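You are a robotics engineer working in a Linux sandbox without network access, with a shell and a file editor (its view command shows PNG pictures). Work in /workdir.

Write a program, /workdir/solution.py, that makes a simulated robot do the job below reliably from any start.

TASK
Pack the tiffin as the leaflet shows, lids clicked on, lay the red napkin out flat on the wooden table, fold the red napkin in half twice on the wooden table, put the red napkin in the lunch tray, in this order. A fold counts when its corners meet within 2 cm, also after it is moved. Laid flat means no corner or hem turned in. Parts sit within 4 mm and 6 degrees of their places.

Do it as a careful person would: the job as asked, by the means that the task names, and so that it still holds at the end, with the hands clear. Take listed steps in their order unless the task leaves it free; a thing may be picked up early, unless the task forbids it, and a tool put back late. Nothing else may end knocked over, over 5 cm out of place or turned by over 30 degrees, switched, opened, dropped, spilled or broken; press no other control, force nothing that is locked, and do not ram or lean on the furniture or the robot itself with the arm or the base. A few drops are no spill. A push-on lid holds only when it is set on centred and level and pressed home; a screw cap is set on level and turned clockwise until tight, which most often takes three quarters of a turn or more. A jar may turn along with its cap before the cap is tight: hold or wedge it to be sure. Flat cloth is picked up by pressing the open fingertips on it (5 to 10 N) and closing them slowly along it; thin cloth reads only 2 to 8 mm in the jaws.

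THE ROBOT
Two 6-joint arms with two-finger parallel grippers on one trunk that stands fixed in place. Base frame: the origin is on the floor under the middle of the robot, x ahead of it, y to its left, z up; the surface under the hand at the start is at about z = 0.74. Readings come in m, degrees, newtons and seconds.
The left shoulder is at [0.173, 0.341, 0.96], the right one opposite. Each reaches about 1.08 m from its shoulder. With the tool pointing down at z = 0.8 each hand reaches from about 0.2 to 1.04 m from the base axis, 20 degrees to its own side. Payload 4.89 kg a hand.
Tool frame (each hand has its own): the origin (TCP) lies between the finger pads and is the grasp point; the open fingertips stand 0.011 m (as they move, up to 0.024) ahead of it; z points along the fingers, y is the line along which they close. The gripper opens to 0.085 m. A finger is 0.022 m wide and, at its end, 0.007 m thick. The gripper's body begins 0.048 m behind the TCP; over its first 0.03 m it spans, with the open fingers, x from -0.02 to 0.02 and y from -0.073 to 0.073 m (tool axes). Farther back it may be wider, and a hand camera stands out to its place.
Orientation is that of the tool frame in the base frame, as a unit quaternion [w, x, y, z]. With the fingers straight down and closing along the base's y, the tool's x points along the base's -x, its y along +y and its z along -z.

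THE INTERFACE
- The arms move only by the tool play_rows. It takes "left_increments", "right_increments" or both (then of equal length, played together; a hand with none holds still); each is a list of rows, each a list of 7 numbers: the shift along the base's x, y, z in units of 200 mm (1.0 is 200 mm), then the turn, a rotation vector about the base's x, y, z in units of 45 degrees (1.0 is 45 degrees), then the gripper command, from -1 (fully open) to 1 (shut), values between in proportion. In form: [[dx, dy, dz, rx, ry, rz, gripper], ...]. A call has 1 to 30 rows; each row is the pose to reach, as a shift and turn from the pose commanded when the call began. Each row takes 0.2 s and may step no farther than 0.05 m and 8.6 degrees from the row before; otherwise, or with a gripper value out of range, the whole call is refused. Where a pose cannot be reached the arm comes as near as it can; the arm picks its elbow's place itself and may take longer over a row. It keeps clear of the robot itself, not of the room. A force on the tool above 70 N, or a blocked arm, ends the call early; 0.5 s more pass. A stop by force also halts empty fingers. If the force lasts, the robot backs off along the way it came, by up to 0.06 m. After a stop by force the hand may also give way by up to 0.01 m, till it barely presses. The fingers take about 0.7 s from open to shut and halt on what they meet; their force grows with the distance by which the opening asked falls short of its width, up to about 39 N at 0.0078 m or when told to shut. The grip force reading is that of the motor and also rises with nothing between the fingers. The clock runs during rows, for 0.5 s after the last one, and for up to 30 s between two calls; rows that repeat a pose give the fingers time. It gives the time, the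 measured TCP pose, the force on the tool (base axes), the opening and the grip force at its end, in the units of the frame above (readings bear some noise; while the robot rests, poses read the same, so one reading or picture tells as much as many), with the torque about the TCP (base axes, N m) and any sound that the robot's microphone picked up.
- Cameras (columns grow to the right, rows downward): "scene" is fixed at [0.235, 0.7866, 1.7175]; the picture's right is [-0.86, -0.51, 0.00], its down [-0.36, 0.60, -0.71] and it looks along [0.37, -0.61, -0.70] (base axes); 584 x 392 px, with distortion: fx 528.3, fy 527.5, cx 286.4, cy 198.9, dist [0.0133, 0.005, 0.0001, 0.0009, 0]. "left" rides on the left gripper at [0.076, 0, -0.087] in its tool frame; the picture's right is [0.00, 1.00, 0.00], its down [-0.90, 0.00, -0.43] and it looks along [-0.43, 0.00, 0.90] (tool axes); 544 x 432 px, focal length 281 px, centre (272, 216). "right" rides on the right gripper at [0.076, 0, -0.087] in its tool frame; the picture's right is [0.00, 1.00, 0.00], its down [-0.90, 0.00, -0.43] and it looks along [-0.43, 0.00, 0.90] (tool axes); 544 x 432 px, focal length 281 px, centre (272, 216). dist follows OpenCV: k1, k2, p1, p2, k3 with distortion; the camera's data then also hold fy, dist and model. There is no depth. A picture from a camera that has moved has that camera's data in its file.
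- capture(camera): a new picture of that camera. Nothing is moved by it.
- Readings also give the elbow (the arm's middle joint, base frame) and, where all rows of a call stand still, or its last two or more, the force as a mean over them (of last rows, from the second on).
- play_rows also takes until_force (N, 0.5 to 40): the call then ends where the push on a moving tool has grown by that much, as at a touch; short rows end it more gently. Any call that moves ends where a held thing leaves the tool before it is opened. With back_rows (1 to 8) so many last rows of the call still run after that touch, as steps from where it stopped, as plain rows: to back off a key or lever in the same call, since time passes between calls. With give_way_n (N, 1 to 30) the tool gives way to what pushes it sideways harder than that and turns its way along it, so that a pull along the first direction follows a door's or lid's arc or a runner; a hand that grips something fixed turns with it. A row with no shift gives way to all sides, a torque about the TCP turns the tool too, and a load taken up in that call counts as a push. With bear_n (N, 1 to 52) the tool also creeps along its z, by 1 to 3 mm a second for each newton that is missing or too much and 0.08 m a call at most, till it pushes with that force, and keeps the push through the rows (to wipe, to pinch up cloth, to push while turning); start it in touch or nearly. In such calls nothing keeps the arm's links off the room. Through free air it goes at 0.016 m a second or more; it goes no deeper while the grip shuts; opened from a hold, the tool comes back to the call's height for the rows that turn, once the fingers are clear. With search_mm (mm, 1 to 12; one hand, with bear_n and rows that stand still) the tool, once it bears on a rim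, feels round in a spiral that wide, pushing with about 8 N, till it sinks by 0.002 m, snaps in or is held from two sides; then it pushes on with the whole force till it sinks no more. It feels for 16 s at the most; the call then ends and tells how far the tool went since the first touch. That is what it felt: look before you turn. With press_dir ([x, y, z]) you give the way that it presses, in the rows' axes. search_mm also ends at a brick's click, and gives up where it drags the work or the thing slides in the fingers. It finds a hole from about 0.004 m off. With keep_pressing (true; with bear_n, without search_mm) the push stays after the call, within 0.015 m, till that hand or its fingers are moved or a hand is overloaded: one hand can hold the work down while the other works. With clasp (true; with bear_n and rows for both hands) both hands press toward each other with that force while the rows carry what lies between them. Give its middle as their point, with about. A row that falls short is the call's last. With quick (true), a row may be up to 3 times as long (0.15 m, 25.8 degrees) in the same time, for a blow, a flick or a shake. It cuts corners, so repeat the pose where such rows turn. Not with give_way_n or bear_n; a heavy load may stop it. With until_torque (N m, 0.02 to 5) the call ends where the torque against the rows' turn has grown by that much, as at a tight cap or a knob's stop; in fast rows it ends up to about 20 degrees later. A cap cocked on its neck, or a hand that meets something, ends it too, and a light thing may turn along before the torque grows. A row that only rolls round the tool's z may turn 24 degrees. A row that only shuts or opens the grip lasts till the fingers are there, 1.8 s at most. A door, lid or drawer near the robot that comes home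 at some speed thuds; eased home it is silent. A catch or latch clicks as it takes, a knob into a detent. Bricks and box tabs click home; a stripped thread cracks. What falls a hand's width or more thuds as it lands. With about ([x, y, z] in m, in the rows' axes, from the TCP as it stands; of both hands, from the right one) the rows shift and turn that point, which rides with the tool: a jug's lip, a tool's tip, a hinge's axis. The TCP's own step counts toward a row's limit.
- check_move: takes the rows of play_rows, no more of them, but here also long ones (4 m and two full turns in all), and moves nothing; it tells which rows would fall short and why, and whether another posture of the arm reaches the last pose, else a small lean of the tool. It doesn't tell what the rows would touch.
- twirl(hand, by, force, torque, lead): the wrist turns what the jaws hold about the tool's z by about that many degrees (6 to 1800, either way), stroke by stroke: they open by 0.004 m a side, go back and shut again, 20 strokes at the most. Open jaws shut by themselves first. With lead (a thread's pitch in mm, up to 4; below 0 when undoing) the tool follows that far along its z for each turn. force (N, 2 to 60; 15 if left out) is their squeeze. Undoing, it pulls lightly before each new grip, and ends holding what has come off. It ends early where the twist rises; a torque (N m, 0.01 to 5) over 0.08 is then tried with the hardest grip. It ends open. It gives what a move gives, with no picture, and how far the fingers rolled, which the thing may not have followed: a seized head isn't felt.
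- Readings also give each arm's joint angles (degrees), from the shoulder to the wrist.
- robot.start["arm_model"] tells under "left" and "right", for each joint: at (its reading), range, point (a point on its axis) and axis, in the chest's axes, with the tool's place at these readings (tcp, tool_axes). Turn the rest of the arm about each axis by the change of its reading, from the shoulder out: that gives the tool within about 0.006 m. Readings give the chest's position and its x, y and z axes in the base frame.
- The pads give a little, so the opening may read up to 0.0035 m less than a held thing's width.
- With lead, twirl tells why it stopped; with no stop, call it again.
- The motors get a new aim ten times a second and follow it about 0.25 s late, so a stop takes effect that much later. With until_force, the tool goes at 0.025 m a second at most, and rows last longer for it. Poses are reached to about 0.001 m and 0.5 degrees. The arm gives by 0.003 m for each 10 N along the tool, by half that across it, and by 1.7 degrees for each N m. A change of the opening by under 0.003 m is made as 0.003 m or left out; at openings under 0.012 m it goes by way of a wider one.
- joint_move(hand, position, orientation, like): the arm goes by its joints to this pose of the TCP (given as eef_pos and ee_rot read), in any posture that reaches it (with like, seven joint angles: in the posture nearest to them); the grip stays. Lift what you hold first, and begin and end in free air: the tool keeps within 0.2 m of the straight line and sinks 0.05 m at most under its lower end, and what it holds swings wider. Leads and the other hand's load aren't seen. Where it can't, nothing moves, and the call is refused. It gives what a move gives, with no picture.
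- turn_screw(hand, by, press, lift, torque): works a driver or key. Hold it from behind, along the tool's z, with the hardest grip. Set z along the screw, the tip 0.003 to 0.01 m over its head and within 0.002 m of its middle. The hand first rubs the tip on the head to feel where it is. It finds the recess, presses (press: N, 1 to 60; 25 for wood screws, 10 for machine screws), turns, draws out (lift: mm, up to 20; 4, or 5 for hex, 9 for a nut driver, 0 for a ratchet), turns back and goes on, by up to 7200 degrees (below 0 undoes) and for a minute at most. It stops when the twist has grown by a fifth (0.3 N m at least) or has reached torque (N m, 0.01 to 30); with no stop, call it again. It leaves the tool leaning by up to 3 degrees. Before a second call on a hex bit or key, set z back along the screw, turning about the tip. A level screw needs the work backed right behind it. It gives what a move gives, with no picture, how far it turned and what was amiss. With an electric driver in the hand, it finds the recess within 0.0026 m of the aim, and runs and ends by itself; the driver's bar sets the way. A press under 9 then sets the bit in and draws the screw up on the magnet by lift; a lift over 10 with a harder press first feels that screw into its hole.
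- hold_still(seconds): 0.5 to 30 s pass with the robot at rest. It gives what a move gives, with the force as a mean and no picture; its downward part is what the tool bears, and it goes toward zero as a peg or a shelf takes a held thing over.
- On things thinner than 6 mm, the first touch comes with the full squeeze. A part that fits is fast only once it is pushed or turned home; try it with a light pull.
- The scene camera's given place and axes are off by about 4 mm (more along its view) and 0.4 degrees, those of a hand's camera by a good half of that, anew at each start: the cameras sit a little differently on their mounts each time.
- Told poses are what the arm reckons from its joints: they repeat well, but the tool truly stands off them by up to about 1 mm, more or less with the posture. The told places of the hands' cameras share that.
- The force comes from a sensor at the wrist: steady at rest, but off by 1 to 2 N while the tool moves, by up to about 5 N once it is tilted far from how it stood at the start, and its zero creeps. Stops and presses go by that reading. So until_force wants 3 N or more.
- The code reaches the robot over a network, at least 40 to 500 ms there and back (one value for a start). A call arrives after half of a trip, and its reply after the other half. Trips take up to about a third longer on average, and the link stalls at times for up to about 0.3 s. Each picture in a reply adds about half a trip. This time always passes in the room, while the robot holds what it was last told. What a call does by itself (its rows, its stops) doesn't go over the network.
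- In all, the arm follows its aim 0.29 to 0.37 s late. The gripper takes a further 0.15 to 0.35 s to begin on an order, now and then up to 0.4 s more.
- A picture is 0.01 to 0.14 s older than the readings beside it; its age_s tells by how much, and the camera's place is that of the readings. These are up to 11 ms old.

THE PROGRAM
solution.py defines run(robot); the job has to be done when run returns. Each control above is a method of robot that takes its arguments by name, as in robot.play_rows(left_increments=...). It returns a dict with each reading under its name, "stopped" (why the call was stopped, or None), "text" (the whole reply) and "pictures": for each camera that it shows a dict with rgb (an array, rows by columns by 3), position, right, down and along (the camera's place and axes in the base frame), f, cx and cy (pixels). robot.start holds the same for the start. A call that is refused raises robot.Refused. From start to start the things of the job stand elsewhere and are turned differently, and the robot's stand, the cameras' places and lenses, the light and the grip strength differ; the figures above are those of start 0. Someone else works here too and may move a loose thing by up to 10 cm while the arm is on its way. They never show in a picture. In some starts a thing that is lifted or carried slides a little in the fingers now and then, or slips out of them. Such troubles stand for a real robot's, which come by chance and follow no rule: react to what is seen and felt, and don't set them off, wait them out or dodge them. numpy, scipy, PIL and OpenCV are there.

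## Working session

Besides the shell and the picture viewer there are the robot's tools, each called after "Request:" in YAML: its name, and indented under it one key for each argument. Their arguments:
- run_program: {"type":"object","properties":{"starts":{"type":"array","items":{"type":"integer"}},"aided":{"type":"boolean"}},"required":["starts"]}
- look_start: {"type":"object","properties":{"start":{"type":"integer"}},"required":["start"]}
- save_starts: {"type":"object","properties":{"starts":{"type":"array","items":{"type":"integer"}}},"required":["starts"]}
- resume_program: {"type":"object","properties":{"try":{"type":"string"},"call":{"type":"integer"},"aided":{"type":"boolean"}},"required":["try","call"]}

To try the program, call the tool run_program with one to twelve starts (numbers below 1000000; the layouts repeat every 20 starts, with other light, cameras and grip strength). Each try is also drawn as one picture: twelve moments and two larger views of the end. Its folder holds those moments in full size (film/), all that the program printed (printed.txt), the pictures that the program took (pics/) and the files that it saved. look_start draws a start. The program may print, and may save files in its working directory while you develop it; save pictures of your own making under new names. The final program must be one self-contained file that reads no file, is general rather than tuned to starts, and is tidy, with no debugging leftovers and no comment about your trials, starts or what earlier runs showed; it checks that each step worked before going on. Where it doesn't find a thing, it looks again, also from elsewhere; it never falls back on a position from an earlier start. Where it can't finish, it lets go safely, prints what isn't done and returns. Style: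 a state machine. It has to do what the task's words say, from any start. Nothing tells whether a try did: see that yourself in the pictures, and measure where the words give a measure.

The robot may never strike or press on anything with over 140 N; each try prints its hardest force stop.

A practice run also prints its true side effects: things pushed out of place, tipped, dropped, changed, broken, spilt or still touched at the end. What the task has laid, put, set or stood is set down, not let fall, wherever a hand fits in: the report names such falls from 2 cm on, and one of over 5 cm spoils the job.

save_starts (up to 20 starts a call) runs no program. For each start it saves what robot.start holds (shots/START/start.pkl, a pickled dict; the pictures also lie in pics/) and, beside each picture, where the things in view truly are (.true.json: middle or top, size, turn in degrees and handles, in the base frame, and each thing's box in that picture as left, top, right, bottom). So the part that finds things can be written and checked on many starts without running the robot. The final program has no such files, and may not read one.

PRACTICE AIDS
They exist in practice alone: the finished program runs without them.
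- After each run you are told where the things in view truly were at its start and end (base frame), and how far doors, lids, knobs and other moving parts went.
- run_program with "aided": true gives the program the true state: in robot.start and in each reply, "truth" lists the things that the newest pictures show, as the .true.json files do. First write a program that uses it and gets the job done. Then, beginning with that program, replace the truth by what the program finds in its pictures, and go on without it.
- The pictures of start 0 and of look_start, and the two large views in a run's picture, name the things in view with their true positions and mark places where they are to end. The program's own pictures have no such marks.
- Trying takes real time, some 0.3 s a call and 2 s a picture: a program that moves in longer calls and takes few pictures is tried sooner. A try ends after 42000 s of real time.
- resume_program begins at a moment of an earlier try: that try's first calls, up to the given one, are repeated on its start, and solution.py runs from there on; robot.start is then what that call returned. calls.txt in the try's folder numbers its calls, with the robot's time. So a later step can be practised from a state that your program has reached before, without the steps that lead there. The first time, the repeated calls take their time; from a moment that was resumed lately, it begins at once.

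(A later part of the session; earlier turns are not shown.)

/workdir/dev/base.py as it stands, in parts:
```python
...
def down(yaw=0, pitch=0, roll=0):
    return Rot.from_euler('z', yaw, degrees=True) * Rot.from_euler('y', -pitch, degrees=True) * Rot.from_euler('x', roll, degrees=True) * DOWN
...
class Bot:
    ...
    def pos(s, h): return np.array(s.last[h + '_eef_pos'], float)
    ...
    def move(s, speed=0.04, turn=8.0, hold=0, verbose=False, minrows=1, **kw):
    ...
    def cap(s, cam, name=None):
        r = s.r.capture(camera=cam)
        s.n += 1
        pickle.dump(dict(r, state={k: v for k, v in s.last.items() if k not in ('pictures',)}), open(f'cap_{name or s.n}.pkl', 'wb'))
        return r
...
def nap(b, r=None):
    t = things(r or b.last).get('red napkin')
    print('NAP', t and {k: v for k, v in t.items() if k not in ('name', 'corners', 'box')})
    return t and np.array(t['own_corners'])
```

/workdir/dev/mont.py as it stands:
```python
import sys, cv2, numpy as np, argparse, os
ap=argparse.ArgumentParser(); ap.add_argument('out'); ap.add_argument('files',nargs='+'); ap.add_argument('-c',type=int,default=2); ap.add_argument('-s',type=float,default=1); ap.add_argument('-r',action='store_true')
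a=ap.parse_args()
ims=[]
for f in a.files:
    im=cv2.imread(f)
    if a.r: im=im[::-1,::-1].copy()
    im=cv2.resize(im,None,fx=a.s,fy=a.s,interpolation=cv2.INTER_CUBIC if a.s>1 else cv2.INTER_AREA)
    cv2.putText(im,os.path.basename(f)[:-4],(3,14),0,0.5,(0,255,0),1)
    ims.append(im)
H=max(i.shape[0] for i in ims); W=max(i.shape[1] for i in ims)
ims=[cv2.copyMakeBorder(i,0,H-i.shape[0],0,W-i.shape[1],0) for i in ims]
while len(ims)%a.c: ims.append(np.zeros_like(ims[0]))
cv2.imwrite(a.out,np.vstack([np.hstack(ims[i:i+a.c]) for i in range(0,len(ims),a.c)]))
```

Request:
run_program:
  starts: [0]
  aided: true

```text
start 0: the program ran to its end; ended at 27 s after 18 calls; force stops 0; side effects: none; picture: runs/003_start0/film.png
truly, at the start (base frame, m): bottom tiffin tin middle [0.676, 0.269, 0.771], turned -90.0 degrees; mini mayo tub middle [0.575, 0.343, 0.762], turned 104.0 degrees; cooling ring middle [0.681, 0.401, 0.758], turned -90.0 degrees; cutlet tin middle [0.814, 0.269, 0.773], turned -90.0 degrees; white tub lid middle [0.556, 0.26, 0.755], turned -48.0 degrees; tiffin lid middle [0.814, 0.399, 0.765], turned -90.0 degrees; red napkin middle [0.734, 0.007, 0.754], its own corners [[0.901, 0.091, 0.741], [0.894, -0.089, 0.744], [0.569, -0.078, 0.741], [0.573, 0.087, 0.742]], 40% lying open; wooden table top [0.892, 0.005, 0.74], turned -90.0 degrees; lunch tray top [0.665, -0.324, 0.744], turned -89.0 degrees; lunch tray middle [0.665, -0.324, 0.749], turned -89.0 degrees
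truly, at the end (base frame, m): bottom tiffin tin middle [0.676, 0.269, 0.771], turned -90.0 degrees; mini mayo tub middle [0.575, 0.343, 0.762], turned 104.0 degrees; cooling ring middle [0.681, 0.401, 0.758], turned -90.0 degrees; cutlet tin middle [0.814, 0.269, 0.773], turned -90.0 degrees; white tub lid middle [0.556, 0.26, 0.755], turned -48.0 degrees; tiffin lid middle [0.814, 0.399, 0.765], turned -90.0 degrees; red napkin middle [0.741, 0.009, 0.748], its own corners [[0.896, 0.166, 0.741], [0.892, -0.156, 0.744], [0.554, -0.073, 0.741], [0.577, 0.08, 0.741]], 63% lying open; wooden table top [0.892, 0.005, 0.74], turned -90.0 degrees; lunch tray top [0.665, -0.324, 0.744], turned -89.0 degrees; tiffin board middle [0.706, 0.333, 0.744], turned -90.0 degrees; tiffin leaflet middle [1.081, 0.125, 0.873], turned -90.0 degrees; lunch tray middle [0.665, -0.324, 0.749], turned -89.0 degrees
=31.5 stop=None {}
t=15.7 right p=[0.8747, -0.0803, 0.7855] F=[-0.3, -0.2, -0.7] T=[0.05, -0.05, -0.03] gap=0.0 gf=27.9 stop=None {}
time_s: 19.4
left_eef_pos: [0.8802, 0.0716, 0.7651]
left_ee_rot: [0.002, 0.001, 0.991, -0.131]
left_contact_force: [-0.5, 1.3, 4.4]
left_mean force: [0.24, 0.38, 0.89]
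left_wrist_torque: [-0.09, 0.04, 0.02]
left_finger_gap: 0.0
left_finger_force: 31.7
left_joint angles: [10.3, 66.6, 0.0, 43.7, 113.1, 75.2, 10.6]
left_elbow: [0.442, 0.3432, 1.1289]
right_eef_pos: [0.8755, -0.0743, 0.7655]
right_ee_rot: [0.001, 0.001, 0.992, 0.13]
right_contact_force: [-1.3, -1.6, 3.8]
right_mean force: [-0.27, -0.59, 0.68]
right_wrist_torque: [0.19, -0.06, -0.02]
right_finger_gap: 0.0
right_finger_force: 27.9
right_joint angles: [10.2, 65.6, 0.0, 45.6, 114.1, 75.3, 10.8]
right_elbow: [0.4402, -0.3439, 1.1359]
left joints allow a turn about the tool's z of: [180.0, -160.0]
right joints allow a turn about the tool's z of: [160.0, -180.0]
chest position: [-0.0003, 0.0, 0.96]
chest axes: [[1.0, 0.0, 0.0003], [0.0, 1.0, 0.0], [-0.0003, 0.0, 1.0]]
t=19.4 left p=[0.8802, 0.0716, 0.7651] F=[-0.5, 1.3, 4.4] T=[-0.09, 0.04, 0.02] gap=0.0 gf=31.7 stop=None {}
t=19.4 right p=[0.8755, -0.0743, 0.7655] F=[-1.3, -1.6, 3.8] T=[0.19, -0.06, -0.02] gap=0.0 gf=27.9 stop=None {}
NAP {'centre': [0.734, 0.007, 0.754], 'top_z': 0.791, 'own_corners': [[0.903, 0.09, 0.741], [0.896, -0.085, 0.741], [0.569, -0.078, 0.741], [0.573, 0.087, 0.742]], 'lies_open': 0.4}
t=22.2 left p=[0.88, 0.144, 0.765] F=[0.6, -2.6, 9.7] T=[-0.14, 0.02, 0.02] gap=0.0 gf=31.6 stop=None {}
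t=22.2 right p=[0.876, -0.1471, 0.7652] F=[-0.4, 2.7, 8.9] T=[0.09, -0.04, -0.04] gap=0.0 gf=27.7 stop=None {}
NAP {'centre': [0.742, 0.007, 0.749], 'top_z': 0.78, 'own_corners': [[0.9, 0.164, 0.741], [0.897, -0.157, 0.741], [0.554, -0.073, 0.741], [0.577, 0.08, 0.741]], 'lies_open': 0.63}
t=23.7 left p=[0.8792, 0.1457, 0.8589] F=[-0.2, -0.6, -0.8] T=[0.04, -0.03, 0.01] gap=0.0 gf=31.0 stop=None {}
t=23.7 right p=[0.8746, -0.1488, 0.8594] F=[-0.1, -0.5, -0.7] T=[0.09, 0.0, -0.03] gap=0.0 gf=27.7 stop=None {}
t=26.9 left p=[0.6001, 0.3998, 0.9997] F=[0.2, -0.4, -1.1] T=[0.05, 0.02, 0.0] gap=0.0848 gf=0.0 stop=None {}
t=26.9 right p=[0.7592, -0.0005, 0.999] F=[0.4, -0.9, -0.9] T=[0.11, 0.09, -0.06] gap=0.0851 gf=0.1 stop=None {}
NAP {'centre': [0.741, 0.009, 0.748], 'top_z': 0.775, 'own_corners': [[0.896, 0.166, 0.741], [0.892, -0.156, 0.744], [0.554, -0.073, 0.741], [0.577, 0.08, 0.741]], 'lies_open': 0.63}
```

```bash
cd /workdir; cat > dev/last.sh <<'E'
#!/bin/bash
# montage of the last run's pictures
R=$(ls -d runs/*/ | sort | tail -1)
echo $R
python3 dev/mont.py v/a.png $(ls $R/pics/*.png | grep -v '/000_') "$@"
E
chmod +x dev/last.sh; dev/last.sh -c 3
```

```text
runs/003_start0/
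```

View /workdir/v/a.png

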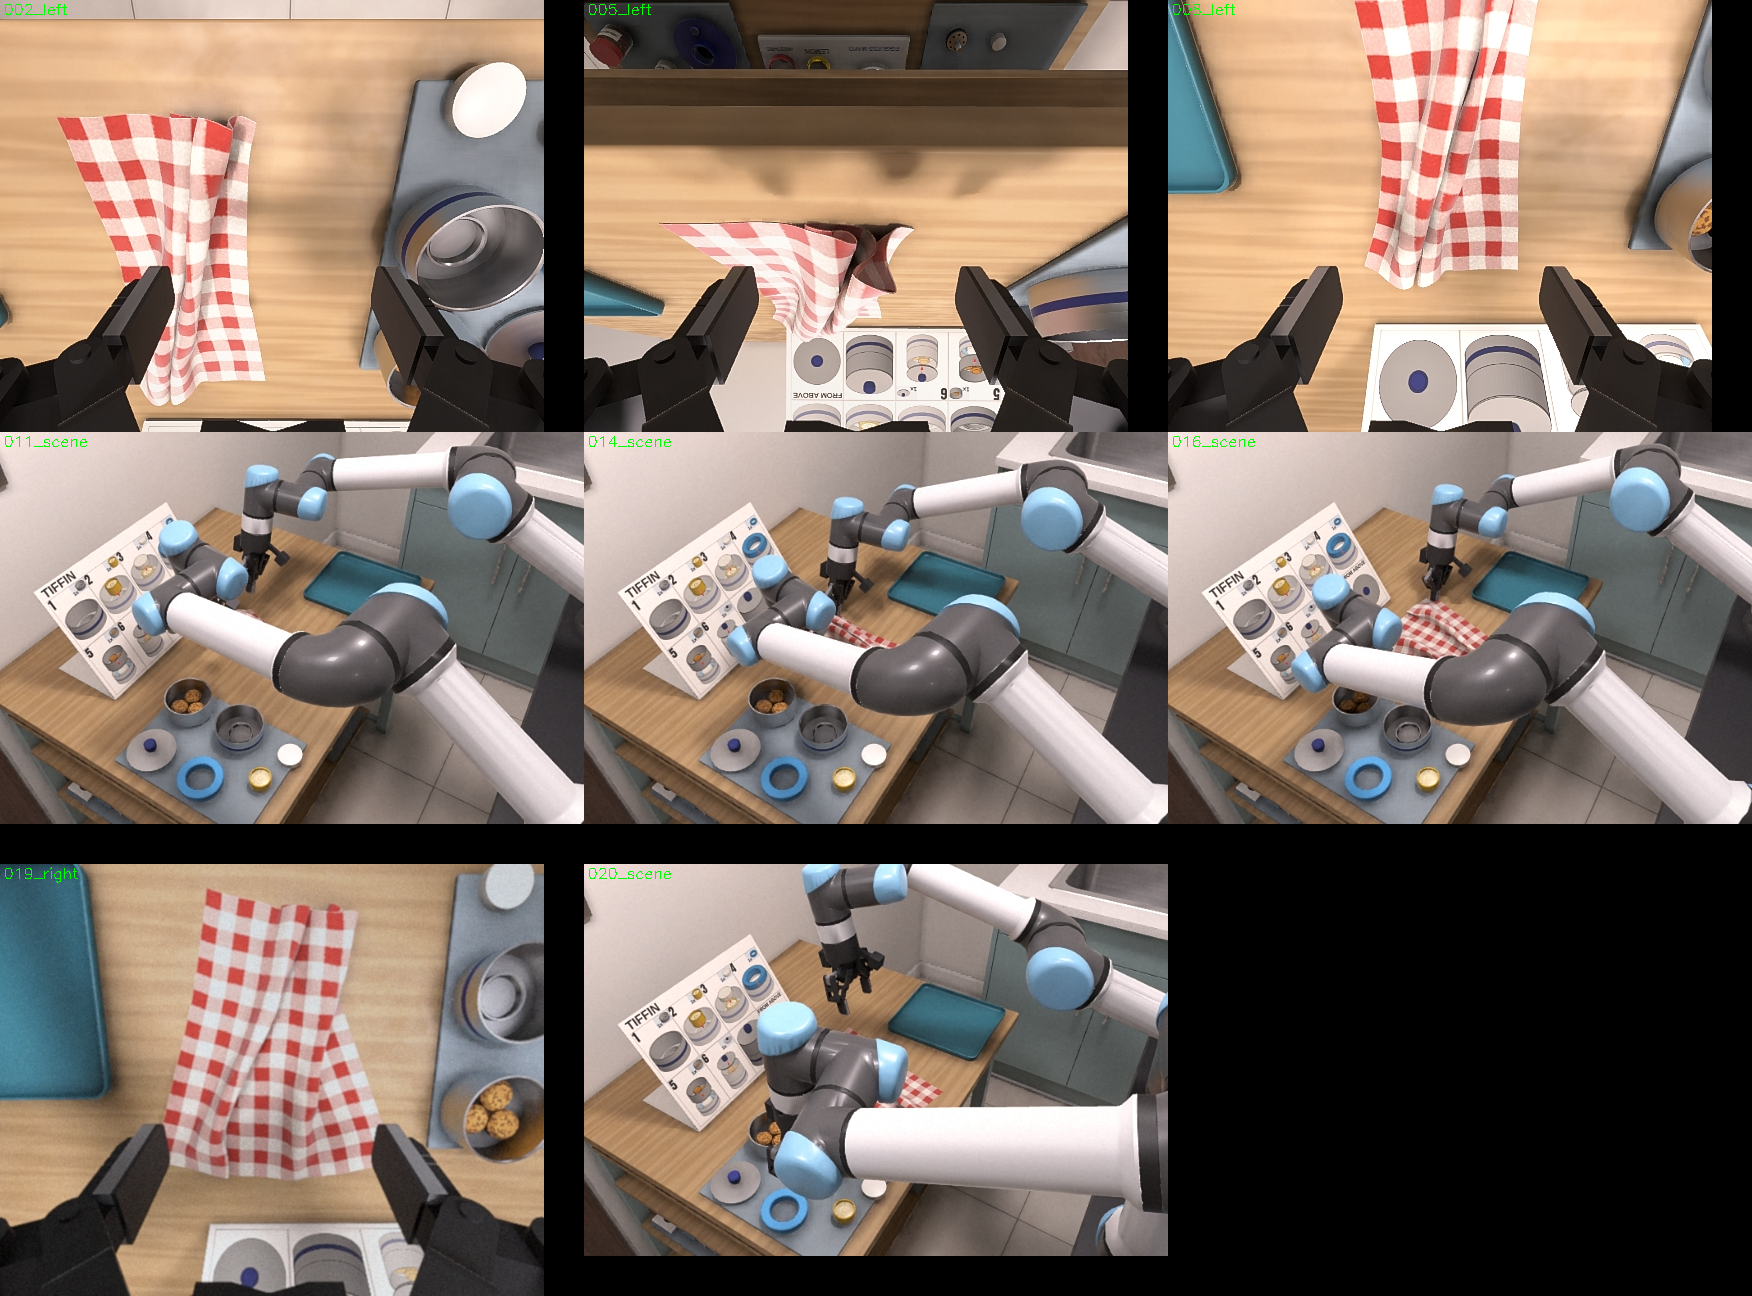

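```bash
cd /workdir && cat >> dev/base.py <<'E'

def drag(b, f=4, lean=15, **hands):
    sg = {'left': -1, 'right': 1}
    off = lambda h: np.array([0, -sg[h] * 0.024 * np.sin(np.radians(lean))])
    b.move(**{h: ([*(np.array(a) + off(h)), 0.85], down(0, 0, sg[h] * lean), 0.0) for h, (a, c) in hands.items()})
    b.move(**{h: ([*(np.array(a) + off(h)), 0.772], None, 0.0) for h, (a, c) in hands.items()}, speed=0.02)
    b.move(**{h: (None, None, None) for h in hands}, minrows=6, bear_n=f, press_dir=[0, 0, -1])
    b.move(**{h: (b.pos(h) + [*(np.array(c) - a), 0], None, None) for h, (a, c) in hands.items()}, speed=0.008, bear_n=f, press_dir=[0, 0, -1])
    nap(b)
    b.move(**{h: (b.pos(h) + [0, 0, 0.1], None, None) for h in hands}, speed=0.02)
def view(b, x=0.77, y=0.0):
    b.move(left=([x, y, 1.0], down(0, -15), 0.085), right=([0.6, -0.35, 1.0], down(0, 0), 0.085))
    r = b.cap('left'); return nap(b, r)
E
cat > dev/e3.py <<'E'
def run(robot):
    b = Bot(robot)
    b.move(right=([0.6, -0.1, 0.95], down(), 0.0))
    drag(b, right=([0.572, -0.06], [0.585, -0.165]))
    c = view(b)
    drag(b, right=(c[2, :2] + [0.015, 0.015], c[2, :2] + [0.015, 0.015]), left=(c[3, :2] + [0.012, -0.008], [0.585, 0.17]))
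    c = view(b)
    drag(b, right=(c[1, :2] + [-0.015, 0.015], [0.885, -0.17]), left=(c[0, :2] + [-0.015, -0.015], [0.885, 0.17]))
    c = view(b)
E
cat dev/base.py dev/e3.py > solution.py
```

```text
(no output)
```

Request:
resume_program:
  try: "runs/003_start0"
  call: 18
  aided: true

```text
start 0: the program ran to its end; ended at 71 s after 22 calls; force stops 0; side effects: none; picture: runs/004_start0/film.png
truly, at the start (base frame, m): bottom tiffin tin middle [0.676, 0.269, 0.771], turned -90.0 degrees; mini mayo tub middle [0.575, 0.343, 0.762], turned 104.0 degrees; cooling ring middle [0.681, 0.401, 0.758], turned -90.0 degrees; cutlet tin middle [0.814, 0.269, 0.773], turned -90.0 degrees; white tub lid middle [0.556, 0.26, 0.755], turned -48.0 degrees; tiffin lid middle [0.814, 0.399, 0.765], turned -90.0 degrees; red napkin middle [0.734, 0.007, 0.754], its own corners [[0.901, 0.091, 0.741], [0.894, -0.089, 0.744], [0.569, -0.078, 0.741], [0.573, 0.087, 0.742]], 40% lying open; wooden table top [0.892, 0.005, 0.74], turned -90.0 degrees; lunch tray top [0.665, -0.324, 0.744], turned -89.0 degrees; lunch tray middle [0.665, -0.324, 0.749], turned -89.0 degrees
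truly, at the end (base frame, m): bottom tiffin tin middle [0.676, 0.269, 0.771], turned -90.0 degrees; mini mayo tub middle [0.575, 0.343, 0.762], turned 104.0 degrees; cooling ring middle [0.681, 0.401, 0.758], turned -90.0 degrees; cutlet tin middle [0.814, 0.269, 0.773], turned -90.0 degrees; white tub lid middle [0.556, 0.26, 0.755], turned -48.0 degrees; tiffin lid middle [0.814, 0.399, 0.765], turned -90.0 degrees; red napkin middle [0.74, -0.012, 0.743], its own corners [[0.899, 0.178, 0.741], [0.906, -0.178, 0.741], [0.564, -0.174, 0.741], [0.574, 0.084, 0.741]], 81% lying open; wooden table top [0.892, 0.005, 0.74], turned -90.0 degrees; lunch tray top [0.665, -0.324, 0.744], turned -89.0 degrees; lunch tray middle [0.665, -0.324, 0.749], turned -89.0 degrees; tiffin leaflet middle [1.081, 0.125, 0.873], turned -90.0 degrees; tiffin board middle [0.706, 0.333, 0.744], turned -90.0 degrees
P {'centre': [0.742, -0.013, 0.744], 'top_z': 0.772, 'own_corners': [[0.895, 0.166, 0.741], [0.919, -0.156, 0.742], [0.569, -0.178, 0.74], [0.574, 0.086, 0.741]], 'lies_open': 0.79}
t=55.1 left p=[0.585, 0.1765, 0.8622] F=[-0.1, 0.7, -0.6] T=[-0.14, -0.05, 0.02] gap=0.0 gf=28.8 stop=None {}
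t=55.1 right p=[0.5826, -0.1707, 0.8637] F=[0.4, -1.1, -0.7] T=[0.18, 0.06, -0.02] gap=0.0 gf=31.3 stop=None {}
t=57.6 left p=[0.7637, 0.0047, 0.996] F=[-0.3, 0.8, -0.1] T=[-0.09, -0.06, 0.07] gap=0.0851 gf=0.1 stop=None {}
t=57.6 right p=[0.6004, -0.3501, 1.0002] F=[-0.1, -0.9, -0.3] T=[0.14, 0.01, -0.02] gap=0.0851 gf=0.1 stop=None {}
NAP {'centre': [0.742, -0.013, 0.744], 'top_z': 0.772, 'own_corners': [[0.895, 0.166, 0.741], [0.919, -0.156, 0.742], [0.568, -0.177, 0.741], [0.574, 0.086, 0.741]], 'lies_open': 0.78}
t=60.7 left p=[0.8803, 0.1574, 0.8508] F=[0.2, 0.3, -1.2] T=[-0.1, 0.0, 0.02] gap=0.0 gf=28.7 stop=None {}
t=60.7 right p=[0.9038, -0.1473, 0.85] F=[-0.3, -1.1, -0.6] T=[0.18, -0.03, -0.03] gap=0.0 gf=30.7 stop=None {}
t=62.2 left p=[0.8798, 0.1568, 0.7717] F=[0.4, -0.7, -0.6] T=[0.06, 0.01, 0.03] gap=0.0 gf=28.6 stop=None {}
t=62.2 right p=[0.9041, -0.1474, 0.7714] F=[0.2, -0.9, -0.4] T=[0.12, 0.06, 0.0] gap=0.0 gf=29.9 stop=None {}
t=64.2 left p=[0.8802, 0.1572, 0.765] F=[-1.3, -0.1, 6.9] T=[0.01, 0.06, 0.03] gap=0.0 gf=28.2 stop=None {}
t=64.2 right p=[0.9039, -0.1475, 0.7655] F=[-0.8, -1.0, 4.4] T=[0.12, -0.05, -0.02] gap=0.0 gf=30.0 stop=None {}
t=65.9 left p=[0.8849, 0.1746, 0.7649] F=[-0.2, -3.8, 4.5] T=[-0.12, -0.06, 0.02] gap=0.0 gf=28.7 stop=None {}
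t=65.9 right p=[0.8852, -0.1759, 0.7654] F=[1.0, 1.1, 3.2] T=[0.2, 0.03, -0.02] gap=0.0 gf=29.6 stop=None {}
NAP {'centre': [0.74, -0.012, 0.743], 'top_z': 0.768, 'own_corners': [[0.9, 0.18, 0.74], [0.901, -0.181, 0.741], [0.565, -0.174, 0.741], [0.574, 0.084, 0.741]], 'lies_open': 0.81}
t=67.6 left p=[0.8851, 0.1763, 0.8625] F=[0.1, -0.3, -0.9] T=[0.0, -0.01, 0.01] gap=0.0 gf=28.4 stop=None {}
t=67.6 right p=[0.8851, -0.176, 0.863] F=[0.2, -1.0, 0.0] T=[0.14, 0.02, -0.03] gap=0.0 gf=30.1 stop=None {}
t=70.6 left p=[0.7761, 0.0121, 0.9905] F=[0.1, 1.0, -0.4] T=[-0.14, 0.0, 0.09] gap=0.0848 gf=0.1 stop=None {}
t=70.6 right p=[0.5998, -0.3502, 0.9998] F=[0.3, 0.9, 0.0] T=[-0.12, 0.06, -0.01] gap=0.0851 gf=0.0 stop=None {}
NAP {'centre': [0.74, -0.012, 0.743], 'top_z': 0.769, 'own_corners': [[0.899, 0.178, 0.741], [0.906, -0.178, 0.741], [0.564, -0.174, 0.741], [0.574, 0.084, 0.741]], 'lies_open': 0.81}
```

```bash
cd /workdir; dev/last.sh -c 3 -r; grep NAP $(ls -d runs/*/ | tail -1)/printed.txt
```

```text
runs/004_start0/
NAP {'centre': [0.742, -0.015, 0.744], 'top_z': 0.77, 'own_corners': [[0.896, 0.166, 0.741], [0.919, -0.156, 0.742], [0.568, -0.177, 0.74], [0.575, 0.076, 0.741]], 'lies_open': 0.78}
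NAP {'centre': [0.742, -0.014, 0.744], 'top_z': 0.77, 'own_corners': [[0.896, 0.166, 0.741], [0.919, -0.156, 0.742], [0.568, -0.18, 0.741], [0.575, 0.075, 0.741]], 'lies_open': 0.78}
NAP {'centre': [0.742, -0.013, 0.744], 'top_z': 0.772, 'own_corners': [[0.895, 0.166, 0.741], [0.919, -0.156, 0.742], [0.569, -0.178, 0.74], [0.574, 0.086, 0.741]], 'lies_open': 0.79}
NAP {'centre': [0.742, -0.013, 0.744], 'top_z': 0.772, 'own_corners': [[0.895, 0.166, 0.741], [0.919, -0.156, 0.742], [0.568, -0.177, 0.741], [0.574, 0.086, 0.741]], 'lies_open': 0.78}
NAP {'centre': [0.74, -0.012, 0.743], 'top_z': 0.768, 'own_corners': [[0.9, 0.18, 0.74], [0.901, -0.181, 0.741], [0.565, -0.174, 0.741], [0.574, 0.084, 0.741]], 'lies_open': 0.81}
NAP {'centre': [0.74, -0.012, 0.743], 'top_z': 0.769, 'own_corners': [[0.899, 0.178, 0.741], [0.906, -0.178, 0.741], [0.564, -0.174, 0.741], [0.574, 0.084, 0.741]], 'lies_open': 0.81}
```

View /workdir/v/a.png

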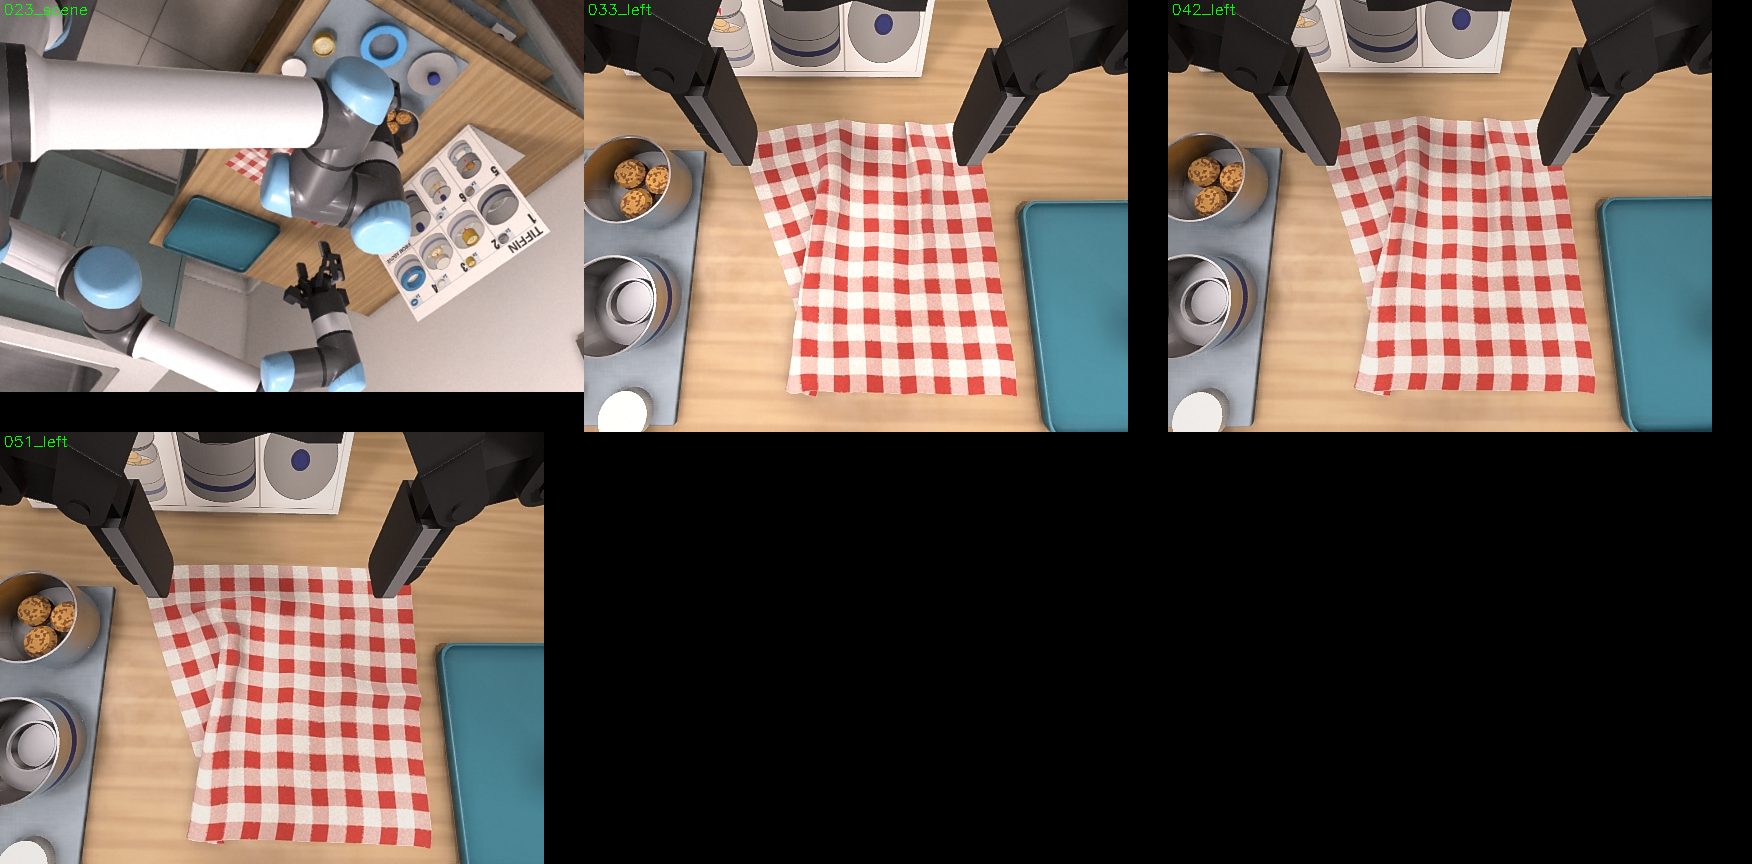

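```bash
cd /workdir && tail -3 runs/004_start0/calls.txt; cat > dev/e3.py <<'E'
def run(robot):
    b = Bot(robot)
    b.move(left=([0.585, 0.10, 0.81], down(0,10), 0.085))
    c = nap(b, b.cap('left'))
    drag(b, right=(c[2, :2] + [0.015, 0.015], c[2, :2] + [0.015, 0.015]), left=(c[3, :2] + [0.012, -0.014], [0.565, 0.165]))
    c = view(b)
    b.move(left=([0.585, 0.10, 0.81], down(0,10), 0.085))
    c = nap(b, b.cap('left'))
E
cat dev/base.py dev/e3.py > solution.py
```

```text
38 67.6 s play_rows
39 70.6 s play_rows
40 70.7 s capture
```

Request:
resume_program:
  try: "runs/004_start0"
  call: 40
  aided: true

```text
start 0: the program ran to its end; ended at 89 s after 11 calls; force stops 0; side effects: none; picture: runs/005_start0/film.png
truly, at the start (base frame, m): bottom tiffin tin middle [0.676, 0.269, 0.771], turned -90.0 degrees; mini mayo tub middle [0.575, 0.343, 0.762], turned 104.0 degrees; cooling ring middle [0.681, 0.401, 0.758], turned -90.0 degrees; cutlet tin middle [0.814, 0.269, 0.773], turned -90.0 degrees; white tub lid middle [0.556, 0.26, 0.755], turned -48.0 degrees; tiffin lid middle [0.814, 0.399, 0.765], turned -90.0 degrees; red napkin middle [0.734, 0.007, 0.754], its own corners [[0.901, 0.091, 0.741], [0.894, -0.089, 0.744], [0.569, -0.078, 0.741], [0.573, 0.087, 0.742]], 40% lying open; wooden table top [0.892, 0.005, 0.74], turned -90.0 degrees; lunch tray top [0.665, -0.324, 0.744], turned -89.0 degrees; lunch tray middle [0.665, -0.324, 0.749], turned -89.0 degrees
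truly, at the end (base frame, m): bottom tiffin tin middle [0.676, 0.269, 0.771], turned -90.0 degrees; mini mayo tub middle [0.575, 0.343, 0.762], turned 104.0 degrees; cooling ring middle [0.681, 0.401, 0.758], turned -90.0 degrees; cutlet tin middle [0.814, 0.269, 0.773], turned -90.0 degrees; white tub lid middle [0.556, 0.26, 0.755], turned -48.0 degrees; tiffin lid middle [0.814, 0.399, 0.765], turned -90.0 degrees; red napkin middle [0.736, -0.008, 0.743], its own corners [[0.897, 0.178, 0.741], [0.904, -0.178, 0.741], [0.554, -0.163, 0.741], [0.569, 0.097, 0.741]], 83% lying open; wooden table top [0.892, 0.005, 0.74], turned -90.0 degrees; lunch tray top [0.665, -0.324, 0.744], turned -89.0 degrees; lunch tray middle [0.665, -0.324, 0.749], turned -89.0 degrees; tiffin board middle [0.706, 0.333, 0.744], turned -90.0 degrees
t=73.2 left p=[0.5846, 0.1005, 0.8099] F=[0.0, 0.3, -0.1] T=[-0.05, 0.03, -0.02] gap=0.0848 gf=0.0 stop=None {}
NAP {'centre': [0.74, -0.012, 0.743], 'top_z': 0.769, 'own_corners': [[0.899, 0.178, 0.741], [0.906, -0.178, 0.741], [0.564, -0.174, 0.741], [0.574, 0.084, 0.741]], 'lies_open': 0.81}
t=75.4 left p=[0.5862, 0.0764, 0.8503] F=[0.6, -0.5, -1.2] T=[0.0, 0.08, 0.0] gap=0.0 gf=28.4 stop=None {}
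t=75.4 right p=[0.5789, -0.1658, 0.8496] F=[0.4, -0.5, 0.9] T=[0.03, 0.05, 0.0] gap=0.0 gf=28.9 stop=None {}
t=77.0 left p=[0.586, 0.0755, 0.7714] F=[0.3, -0.3, 0.1] T=[0.04, 0.03, 0.03] gap=0.0 gf=28.2 stop=None {}
t=77.0 right p=[0.579, -0.1651, 0.7727] F=[0.7, -0.3, 0.5] T=[0.03, 0.1, 0.02] gap=0.0 gf=29.0 stop=None {}
t=78.9 left p=[0.5862, 0.0755, 0.7662] F=[-0.6, 0.4, 5.2] T=[-0.02, 0.02, 0.03] gap=0.0 gf=28.6 stop=None {}
t=78.9 right p=[0.5792, -0.1651, 0.7677] F=[-0.1, -0.2, 0.9] T=[-0.01, -0.02, -0.01] gap=0.0 gf=29.2 stop=None {}
t=82.2 left p=[0.5656, 0.1698, 0.764] F=[0.4, -3.1, 4.8] T=[-0.06, 0.03, 0.05] gap=0.0 gf=28.5 stop=None {}
t=82.2 right p=[0.5793, -0.1649, 0.7655] F=[-1.1, -0.1, 4.0] T=[0.12, -0.03, -0.03] gap=0.0 gf=28.5 stop=None {}
NAP {'centre': [0.736, -0.008, 0.743], 'top_z': 0.769, 'own_corners': [[0.897, 0.178, 0.741], [0.904, -0.178, 0.741], [0.556, -0.165, 0.744], [0.569, 0.097, 0.741]], 'lies_open': 0.83}
t=83.9 left p=[0.5649, 0.171, 0.8625] F=[-0.7, -0.4, 0.0] T=[0.01, -0.12, 0.04] gap=0.0 gf=28.7 stop=None {}
t=83.9 right p=[0.5793, -0.1654, 0.8639] F=[-1.1, -0.1, -0.4] T=[0.02, -0.14, -0.06] gap=0.0 gf=28.8 stop=None {}
t=86.5 left p=[0.7642, 0.0043, 0.9964] F=[0.0, 0.5, 0.6] T=[-0.08, -0.03, 0.06] gap=0.0851 gf=0.1 stop=None {}
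t=86.5 right p=[0.5994, -0.3499, 1.0] F=[-0.2, -0.1, 0.0] T=[0.0, 0.0, -0.01] gap=0.0851 gf=0.0 stop=None {}
NAP {'centre': [0.736, -0.008, 0.743], 'top_z': 0.769, 'own_corners': [[0.897, 0.178, 0.741], [0.904, -0.178, 0.741], [0.554, -0.163, 0.741], [0.569, 0.097, 0.741]], 'lies_open': 0.83}
t=89.1 left p=[0.5851, 0.1003, 0.8101] F=[0.3, -0.2, -0.8] T=[0.02, 0.03, 0.0] gap=0.0851 gf=0.1 stop=None {}
NAP {'centre': [0.736, -0.008, 0.743], 'top_z': 0.769, 'own_corners': [[0.897, 0.178, 0.741], [0.904, -0.178, 0.741], [0.554, -0.163, 0.741], [0.569, 0.097, 0.741]], 'lies_open': 0.83}
```

```bash
cd /workdir; dev/last.sh -c 2 -r
```

```text
runs/005_start0/
```

View /workdir/v/a.png

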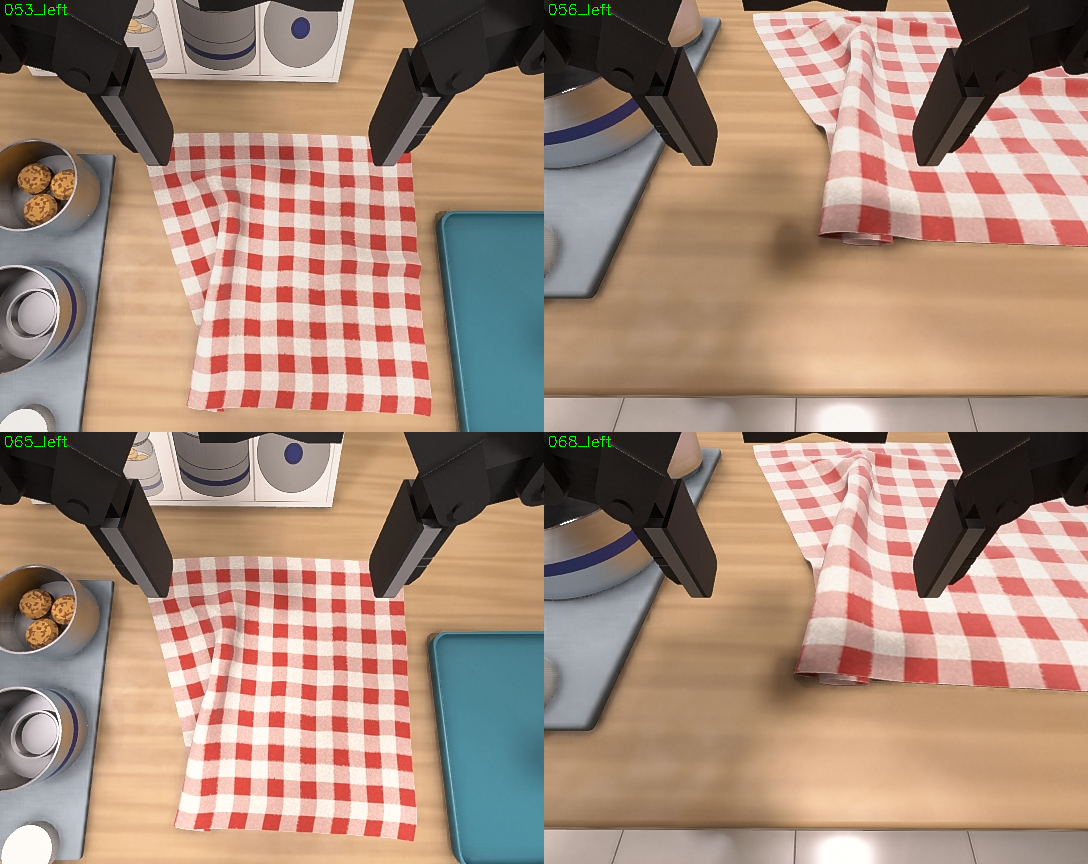

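```bash
cd /workdir && cat >> dev/base.py <<'E'

def pinch(b, f=6, gap=0.04, n=10, pics=True, **hands):
    b.move(**{h: ([*a, 0.85], down(yaw), gap) for h, (a, yaw) in hands.items()})
    b.move(**{h: ([*a, 0.769], down(yaw), gap) for h, (a, yaw) in hands.items()}, speed=0.02)
    b.move(**{h: (None, None, None) for h in hands}, minrows=8, bear_n=f)
    if pics:
        for h in hands: b.cap(h)
    b.move(**{h: (None, None, 0.0) for h in hands}, minrows=n, hold=3, bear_n=f)
    nap(b)
    if pics:
        for h in hands: b.cap(h)
def rel(b, d, **kw):
    return b.move(**{h: (b.pos(h) + v, None, None) for h, v in d.items()}, **kw)
E
cat > dev/e3.py <<'E'
def run(robot):
    b = Bot(robot)
    b.move(right=([0.8, -0.15, 0.95], down(), 0.04))
    pinch(b, left=([0.896-0.02, 0.166-0.02], -45), right=([0.892-0.02, -0.156+0.02], 45))
    rel(b, dict(left=[0,0,0.04], right=[0,0,0.04]), speed=0.01)
    nap(b, b.cap('left')); b.cap('right')
    b.move(left=([0.62, 0.155, 1.15], None, None), right=([0.62, -0.15, 1.15], None, None), speed=0.025)
    nap(b, b.cap('scene')); b.cap('left')
    b.move(left=([0.56, 0.155, 1.10], None, None), right=([0.56, -0.15, 1.10], None, None), speed=0.025)
    nap(b)
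    b.move(left=([0.88, 0.155, 0.775], None, None), right=([0.88, -0.15, 0.775], None, None), speed=0.02)
    nap(b, b.cap('scene'))
    b.move(left=(None, None, 0.04), right=(None, None, 0.04), minrows=4)
    rel(b, dict(left=[0,0,0.08], right=[0,0,0.08]), speed=0.02)
    view(b)
E
cat dev/base.py dev/e3.py > solution.py
```

```text
(no output)
```

Request:
resume_program:
  try: "runs/003_start0"
  call: 18
  aided: true

```text
start 0: the program ran to its end; ended at 68 s after 22 calls; force stops 0; side effects: none; picture: runs/006_start0/film.png
truly, at the start (base frame, m): bottom tiffin tin middle [0.676, 0.269, 0.771], turned -90.0 degrees; mini mayo tub middle [0.575, 0.343, 0.762], turned 104.0 degrees; cooling ring middle [0.681, 0.401, 0.758], turned -90.0 degrees; cutlet tin middle [0.814, 0.269, 0.773], turned -90.0 degrees; white tub lid middle [0.556, 0.26, 0.755], turned -48.0 degrees; tiffin lid middle [0.814, 0.399, 0.765], turned -90.0 degrees; red napkin middle [0.734, 0.007, 0.754], its own corners [[0.901, 0.091, 0.741], [0.894, -0.089, 0.744], [0.569, -0.078, 0.741], [0.573, 0.087, 0.742]], 40% lying open; wooden table top [0.892, 0.005, 0.74], turned -90.0 degrees; lunch tray top [0.665, -0.324, 0.744], turned -89.0 degrees; lunch tray middle [0.665, -0.324, 0.749], turned -89.0 degrees
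truly, at the end (base frame, m): bottom tiffin tin middle [0.676, 0.269, 0.771], turned -90.0 degrees; mini mayo tub middle [0.575, 0.343, 0.762], turned 104.0 degrees; cooling ring middle [0.681, 0.401, 0.758], turned -90.0 degrees; cutlet tin middle [0.814, 0.269, 0.773], turned -90.0 degrees; white tub lid middle [0.556, 0.26, 0.755], turned -48.0 degrees; tiffin lid middle [0.814, 0.399, 0.765], turned -90.0 degrees; red napkin middle [0.743, 0.003, 0.741], its own corners [[0.9, 0.175, 0.741], [0.907, -0.165, 0.741], [0.566, -0.176, 0.741], [0.572, 0.172, 0.748]], 97% lying open; wooden table top [0.892, 0.005, 0.74], turned -90.0 degrees; lunch tray top [0.665, -0.324, 0.744], turned -89.0 degrees; lunch tray middle [0.665, -0.324, 0.749], turned -89.0 degrees; tiffin leaflet middle [1.081, 0.125, 0.873], turned -90.0 degrees; tiffin board middle [0.706, 0.333, 0.744], turned -90.0 degrees
6}
t=49.0 left p=[0.8767, 0.1465, 0.8016] F=[0.1, -0.8, -1.5] T=[0.11, 0.01, -0.01] gap=0.0019 gf=5.9 stop=None {}
t=49.0 right p=[0.8724, -0.1362, 0.8023] F=[-0.4, -0.6, 0.1] T=[0.09, -0.04, -0.02] gap=0.0019 gf=38.6 stop=None {}
NAP {'centre': [0.752, 0.006, 0.751], 'top_z': 0.796, 'own_corners': [[0.881, 0.144, 0.775], [0.878, -0.144, 0.774], [0.563, -0.083, 0.741], [0.585, 0.067, 0.741]], 'lies_open': 0.66}
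t=53.5 left p=[0.6197, 0.1551, 1.1505] F=[0.0, -1.0, -1.0] T=[0.04, -0.02, -0.01] gap=0.0019 gf=6.0 stop=None {}
t=53.5 right p=[0.6197, -0.1494, 1.1497] F=[-0.9, -0.2, -0.8] T=[0.12, -0.12, -0.01] gap=0.0019 gf=38.6 stop=None {}
NAP {'centre': [0.603, -0.002, 0.985], 'top_z': 1.145, 'own_corners': [[0.623, 0.153, 1.124], [0.626, -0.157, 1.122], [0.568, -0.185, 0.821], [0.551, 0.151, 0.817]], 'lies_open': 0.2}
t=55.2 left p=[0.5601, 0.1553, 1.0992] F=[-0.2, -0.7, -0.1] T=[0.0, -0.03, 0.01] gap=0.0019 gf=6.0 stop=None {}
t=55.2 right p=[0.5602, -0.1498, 1.0998] F=[0.7, 0.3, 1.0] T=[0.09, 0.11, 0.02] gap=0.0019 gf=38.5 stop=None {}
NAP {'centre': [0.542, -0.003, 0.935], 'top_z': 1.093, 'own_corners': [[0.564, 0.153, 1.072], [0.566, -0.158, 1.072], [0.492, -0.183, 0.774], [0.498, 0.151, 0.765]], 'lies_open': 0.21}
t=60.7 left p=[0.8805, 0.1547, 0.7752] F=[-0.6, -0.8, -1.0] T=[0.02, -0.07, 0.0] gap=0.0019 gf=6.6 stop=None {}
t=60.7 right p=[0.8797, -0.1502, 0.7752] F=[-0.4, -0.3, -0.3] T=[0.12, -0.04, 0.02] gap=0.0019 gf=38.6 stop=None {}
NAP {'centre': [0.743, 0.003, 0.743], 'top_z': 0.769, 'own_corners': [[0.884, 0.152, 0.748], [0.886, -0.158, 0.747], [0.566, -0.176, 0.741], [0.572, 0.172, 0.748]], 'lies_open': 0.94}
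t=63.3 left p=[0.8805, 0.1546, 0.7751] F=[-0.6, -0.2, -1.0] T=[0.02, -0.09, 0.01] gap=0.04 gf=0.1 stop=None {}
t=63.3 right p=[0.8797, -0.1501, 0.7751] F=[-0.4, -0.9, -0.1] T=[0.13, -0.05, -0.01] gap=0.0403 gf=0.0 stop=None {}
t=64.9 left p=[0.8801, 0.1546, 0.8554] F=[-0.4, -0.8, -0.6] T=[0.11, -0.07, 0.0] gap=0.04 gf=0.1 stop=None {}
t=64.9 right p=[0.8794, -0.15, 0.8552] F=[-0.2, -0.8, 0.0] T=[0.11, 0.0, -0.02] gap=0.0403 gf=0.1 stop=None {}
t=67.6 left p=[0.779, 0.0159, 0.9849] F=[0.0, 0.2, -0.7] T=[-0.03, 0.0, 0.04] gap=0.0851 gf=0.1 stop=None {}
t=67.6 right p=[0.6001, -0.35, 0.9998] F=[-0.2, -0.2, 0.9] T=[0.03, -0.02, 0.0] gap=0.0848 gf=0.0 stop=None {}
NAP {'centre': [0.743, 0.003, 0.741], 'top_z': 0.755, 'own_corners': [[0.9, 0.175, 0.741], [0.907, -0.165, 0.741], [0.566, -0.176, 0.741], [0.572, 0.172, 0.748]], 'lies_open': 0.97}
```

```bash
cd /workdir; dev/last.sh -c 4 -s 0.8
```

```text
runs/006_start0/
```

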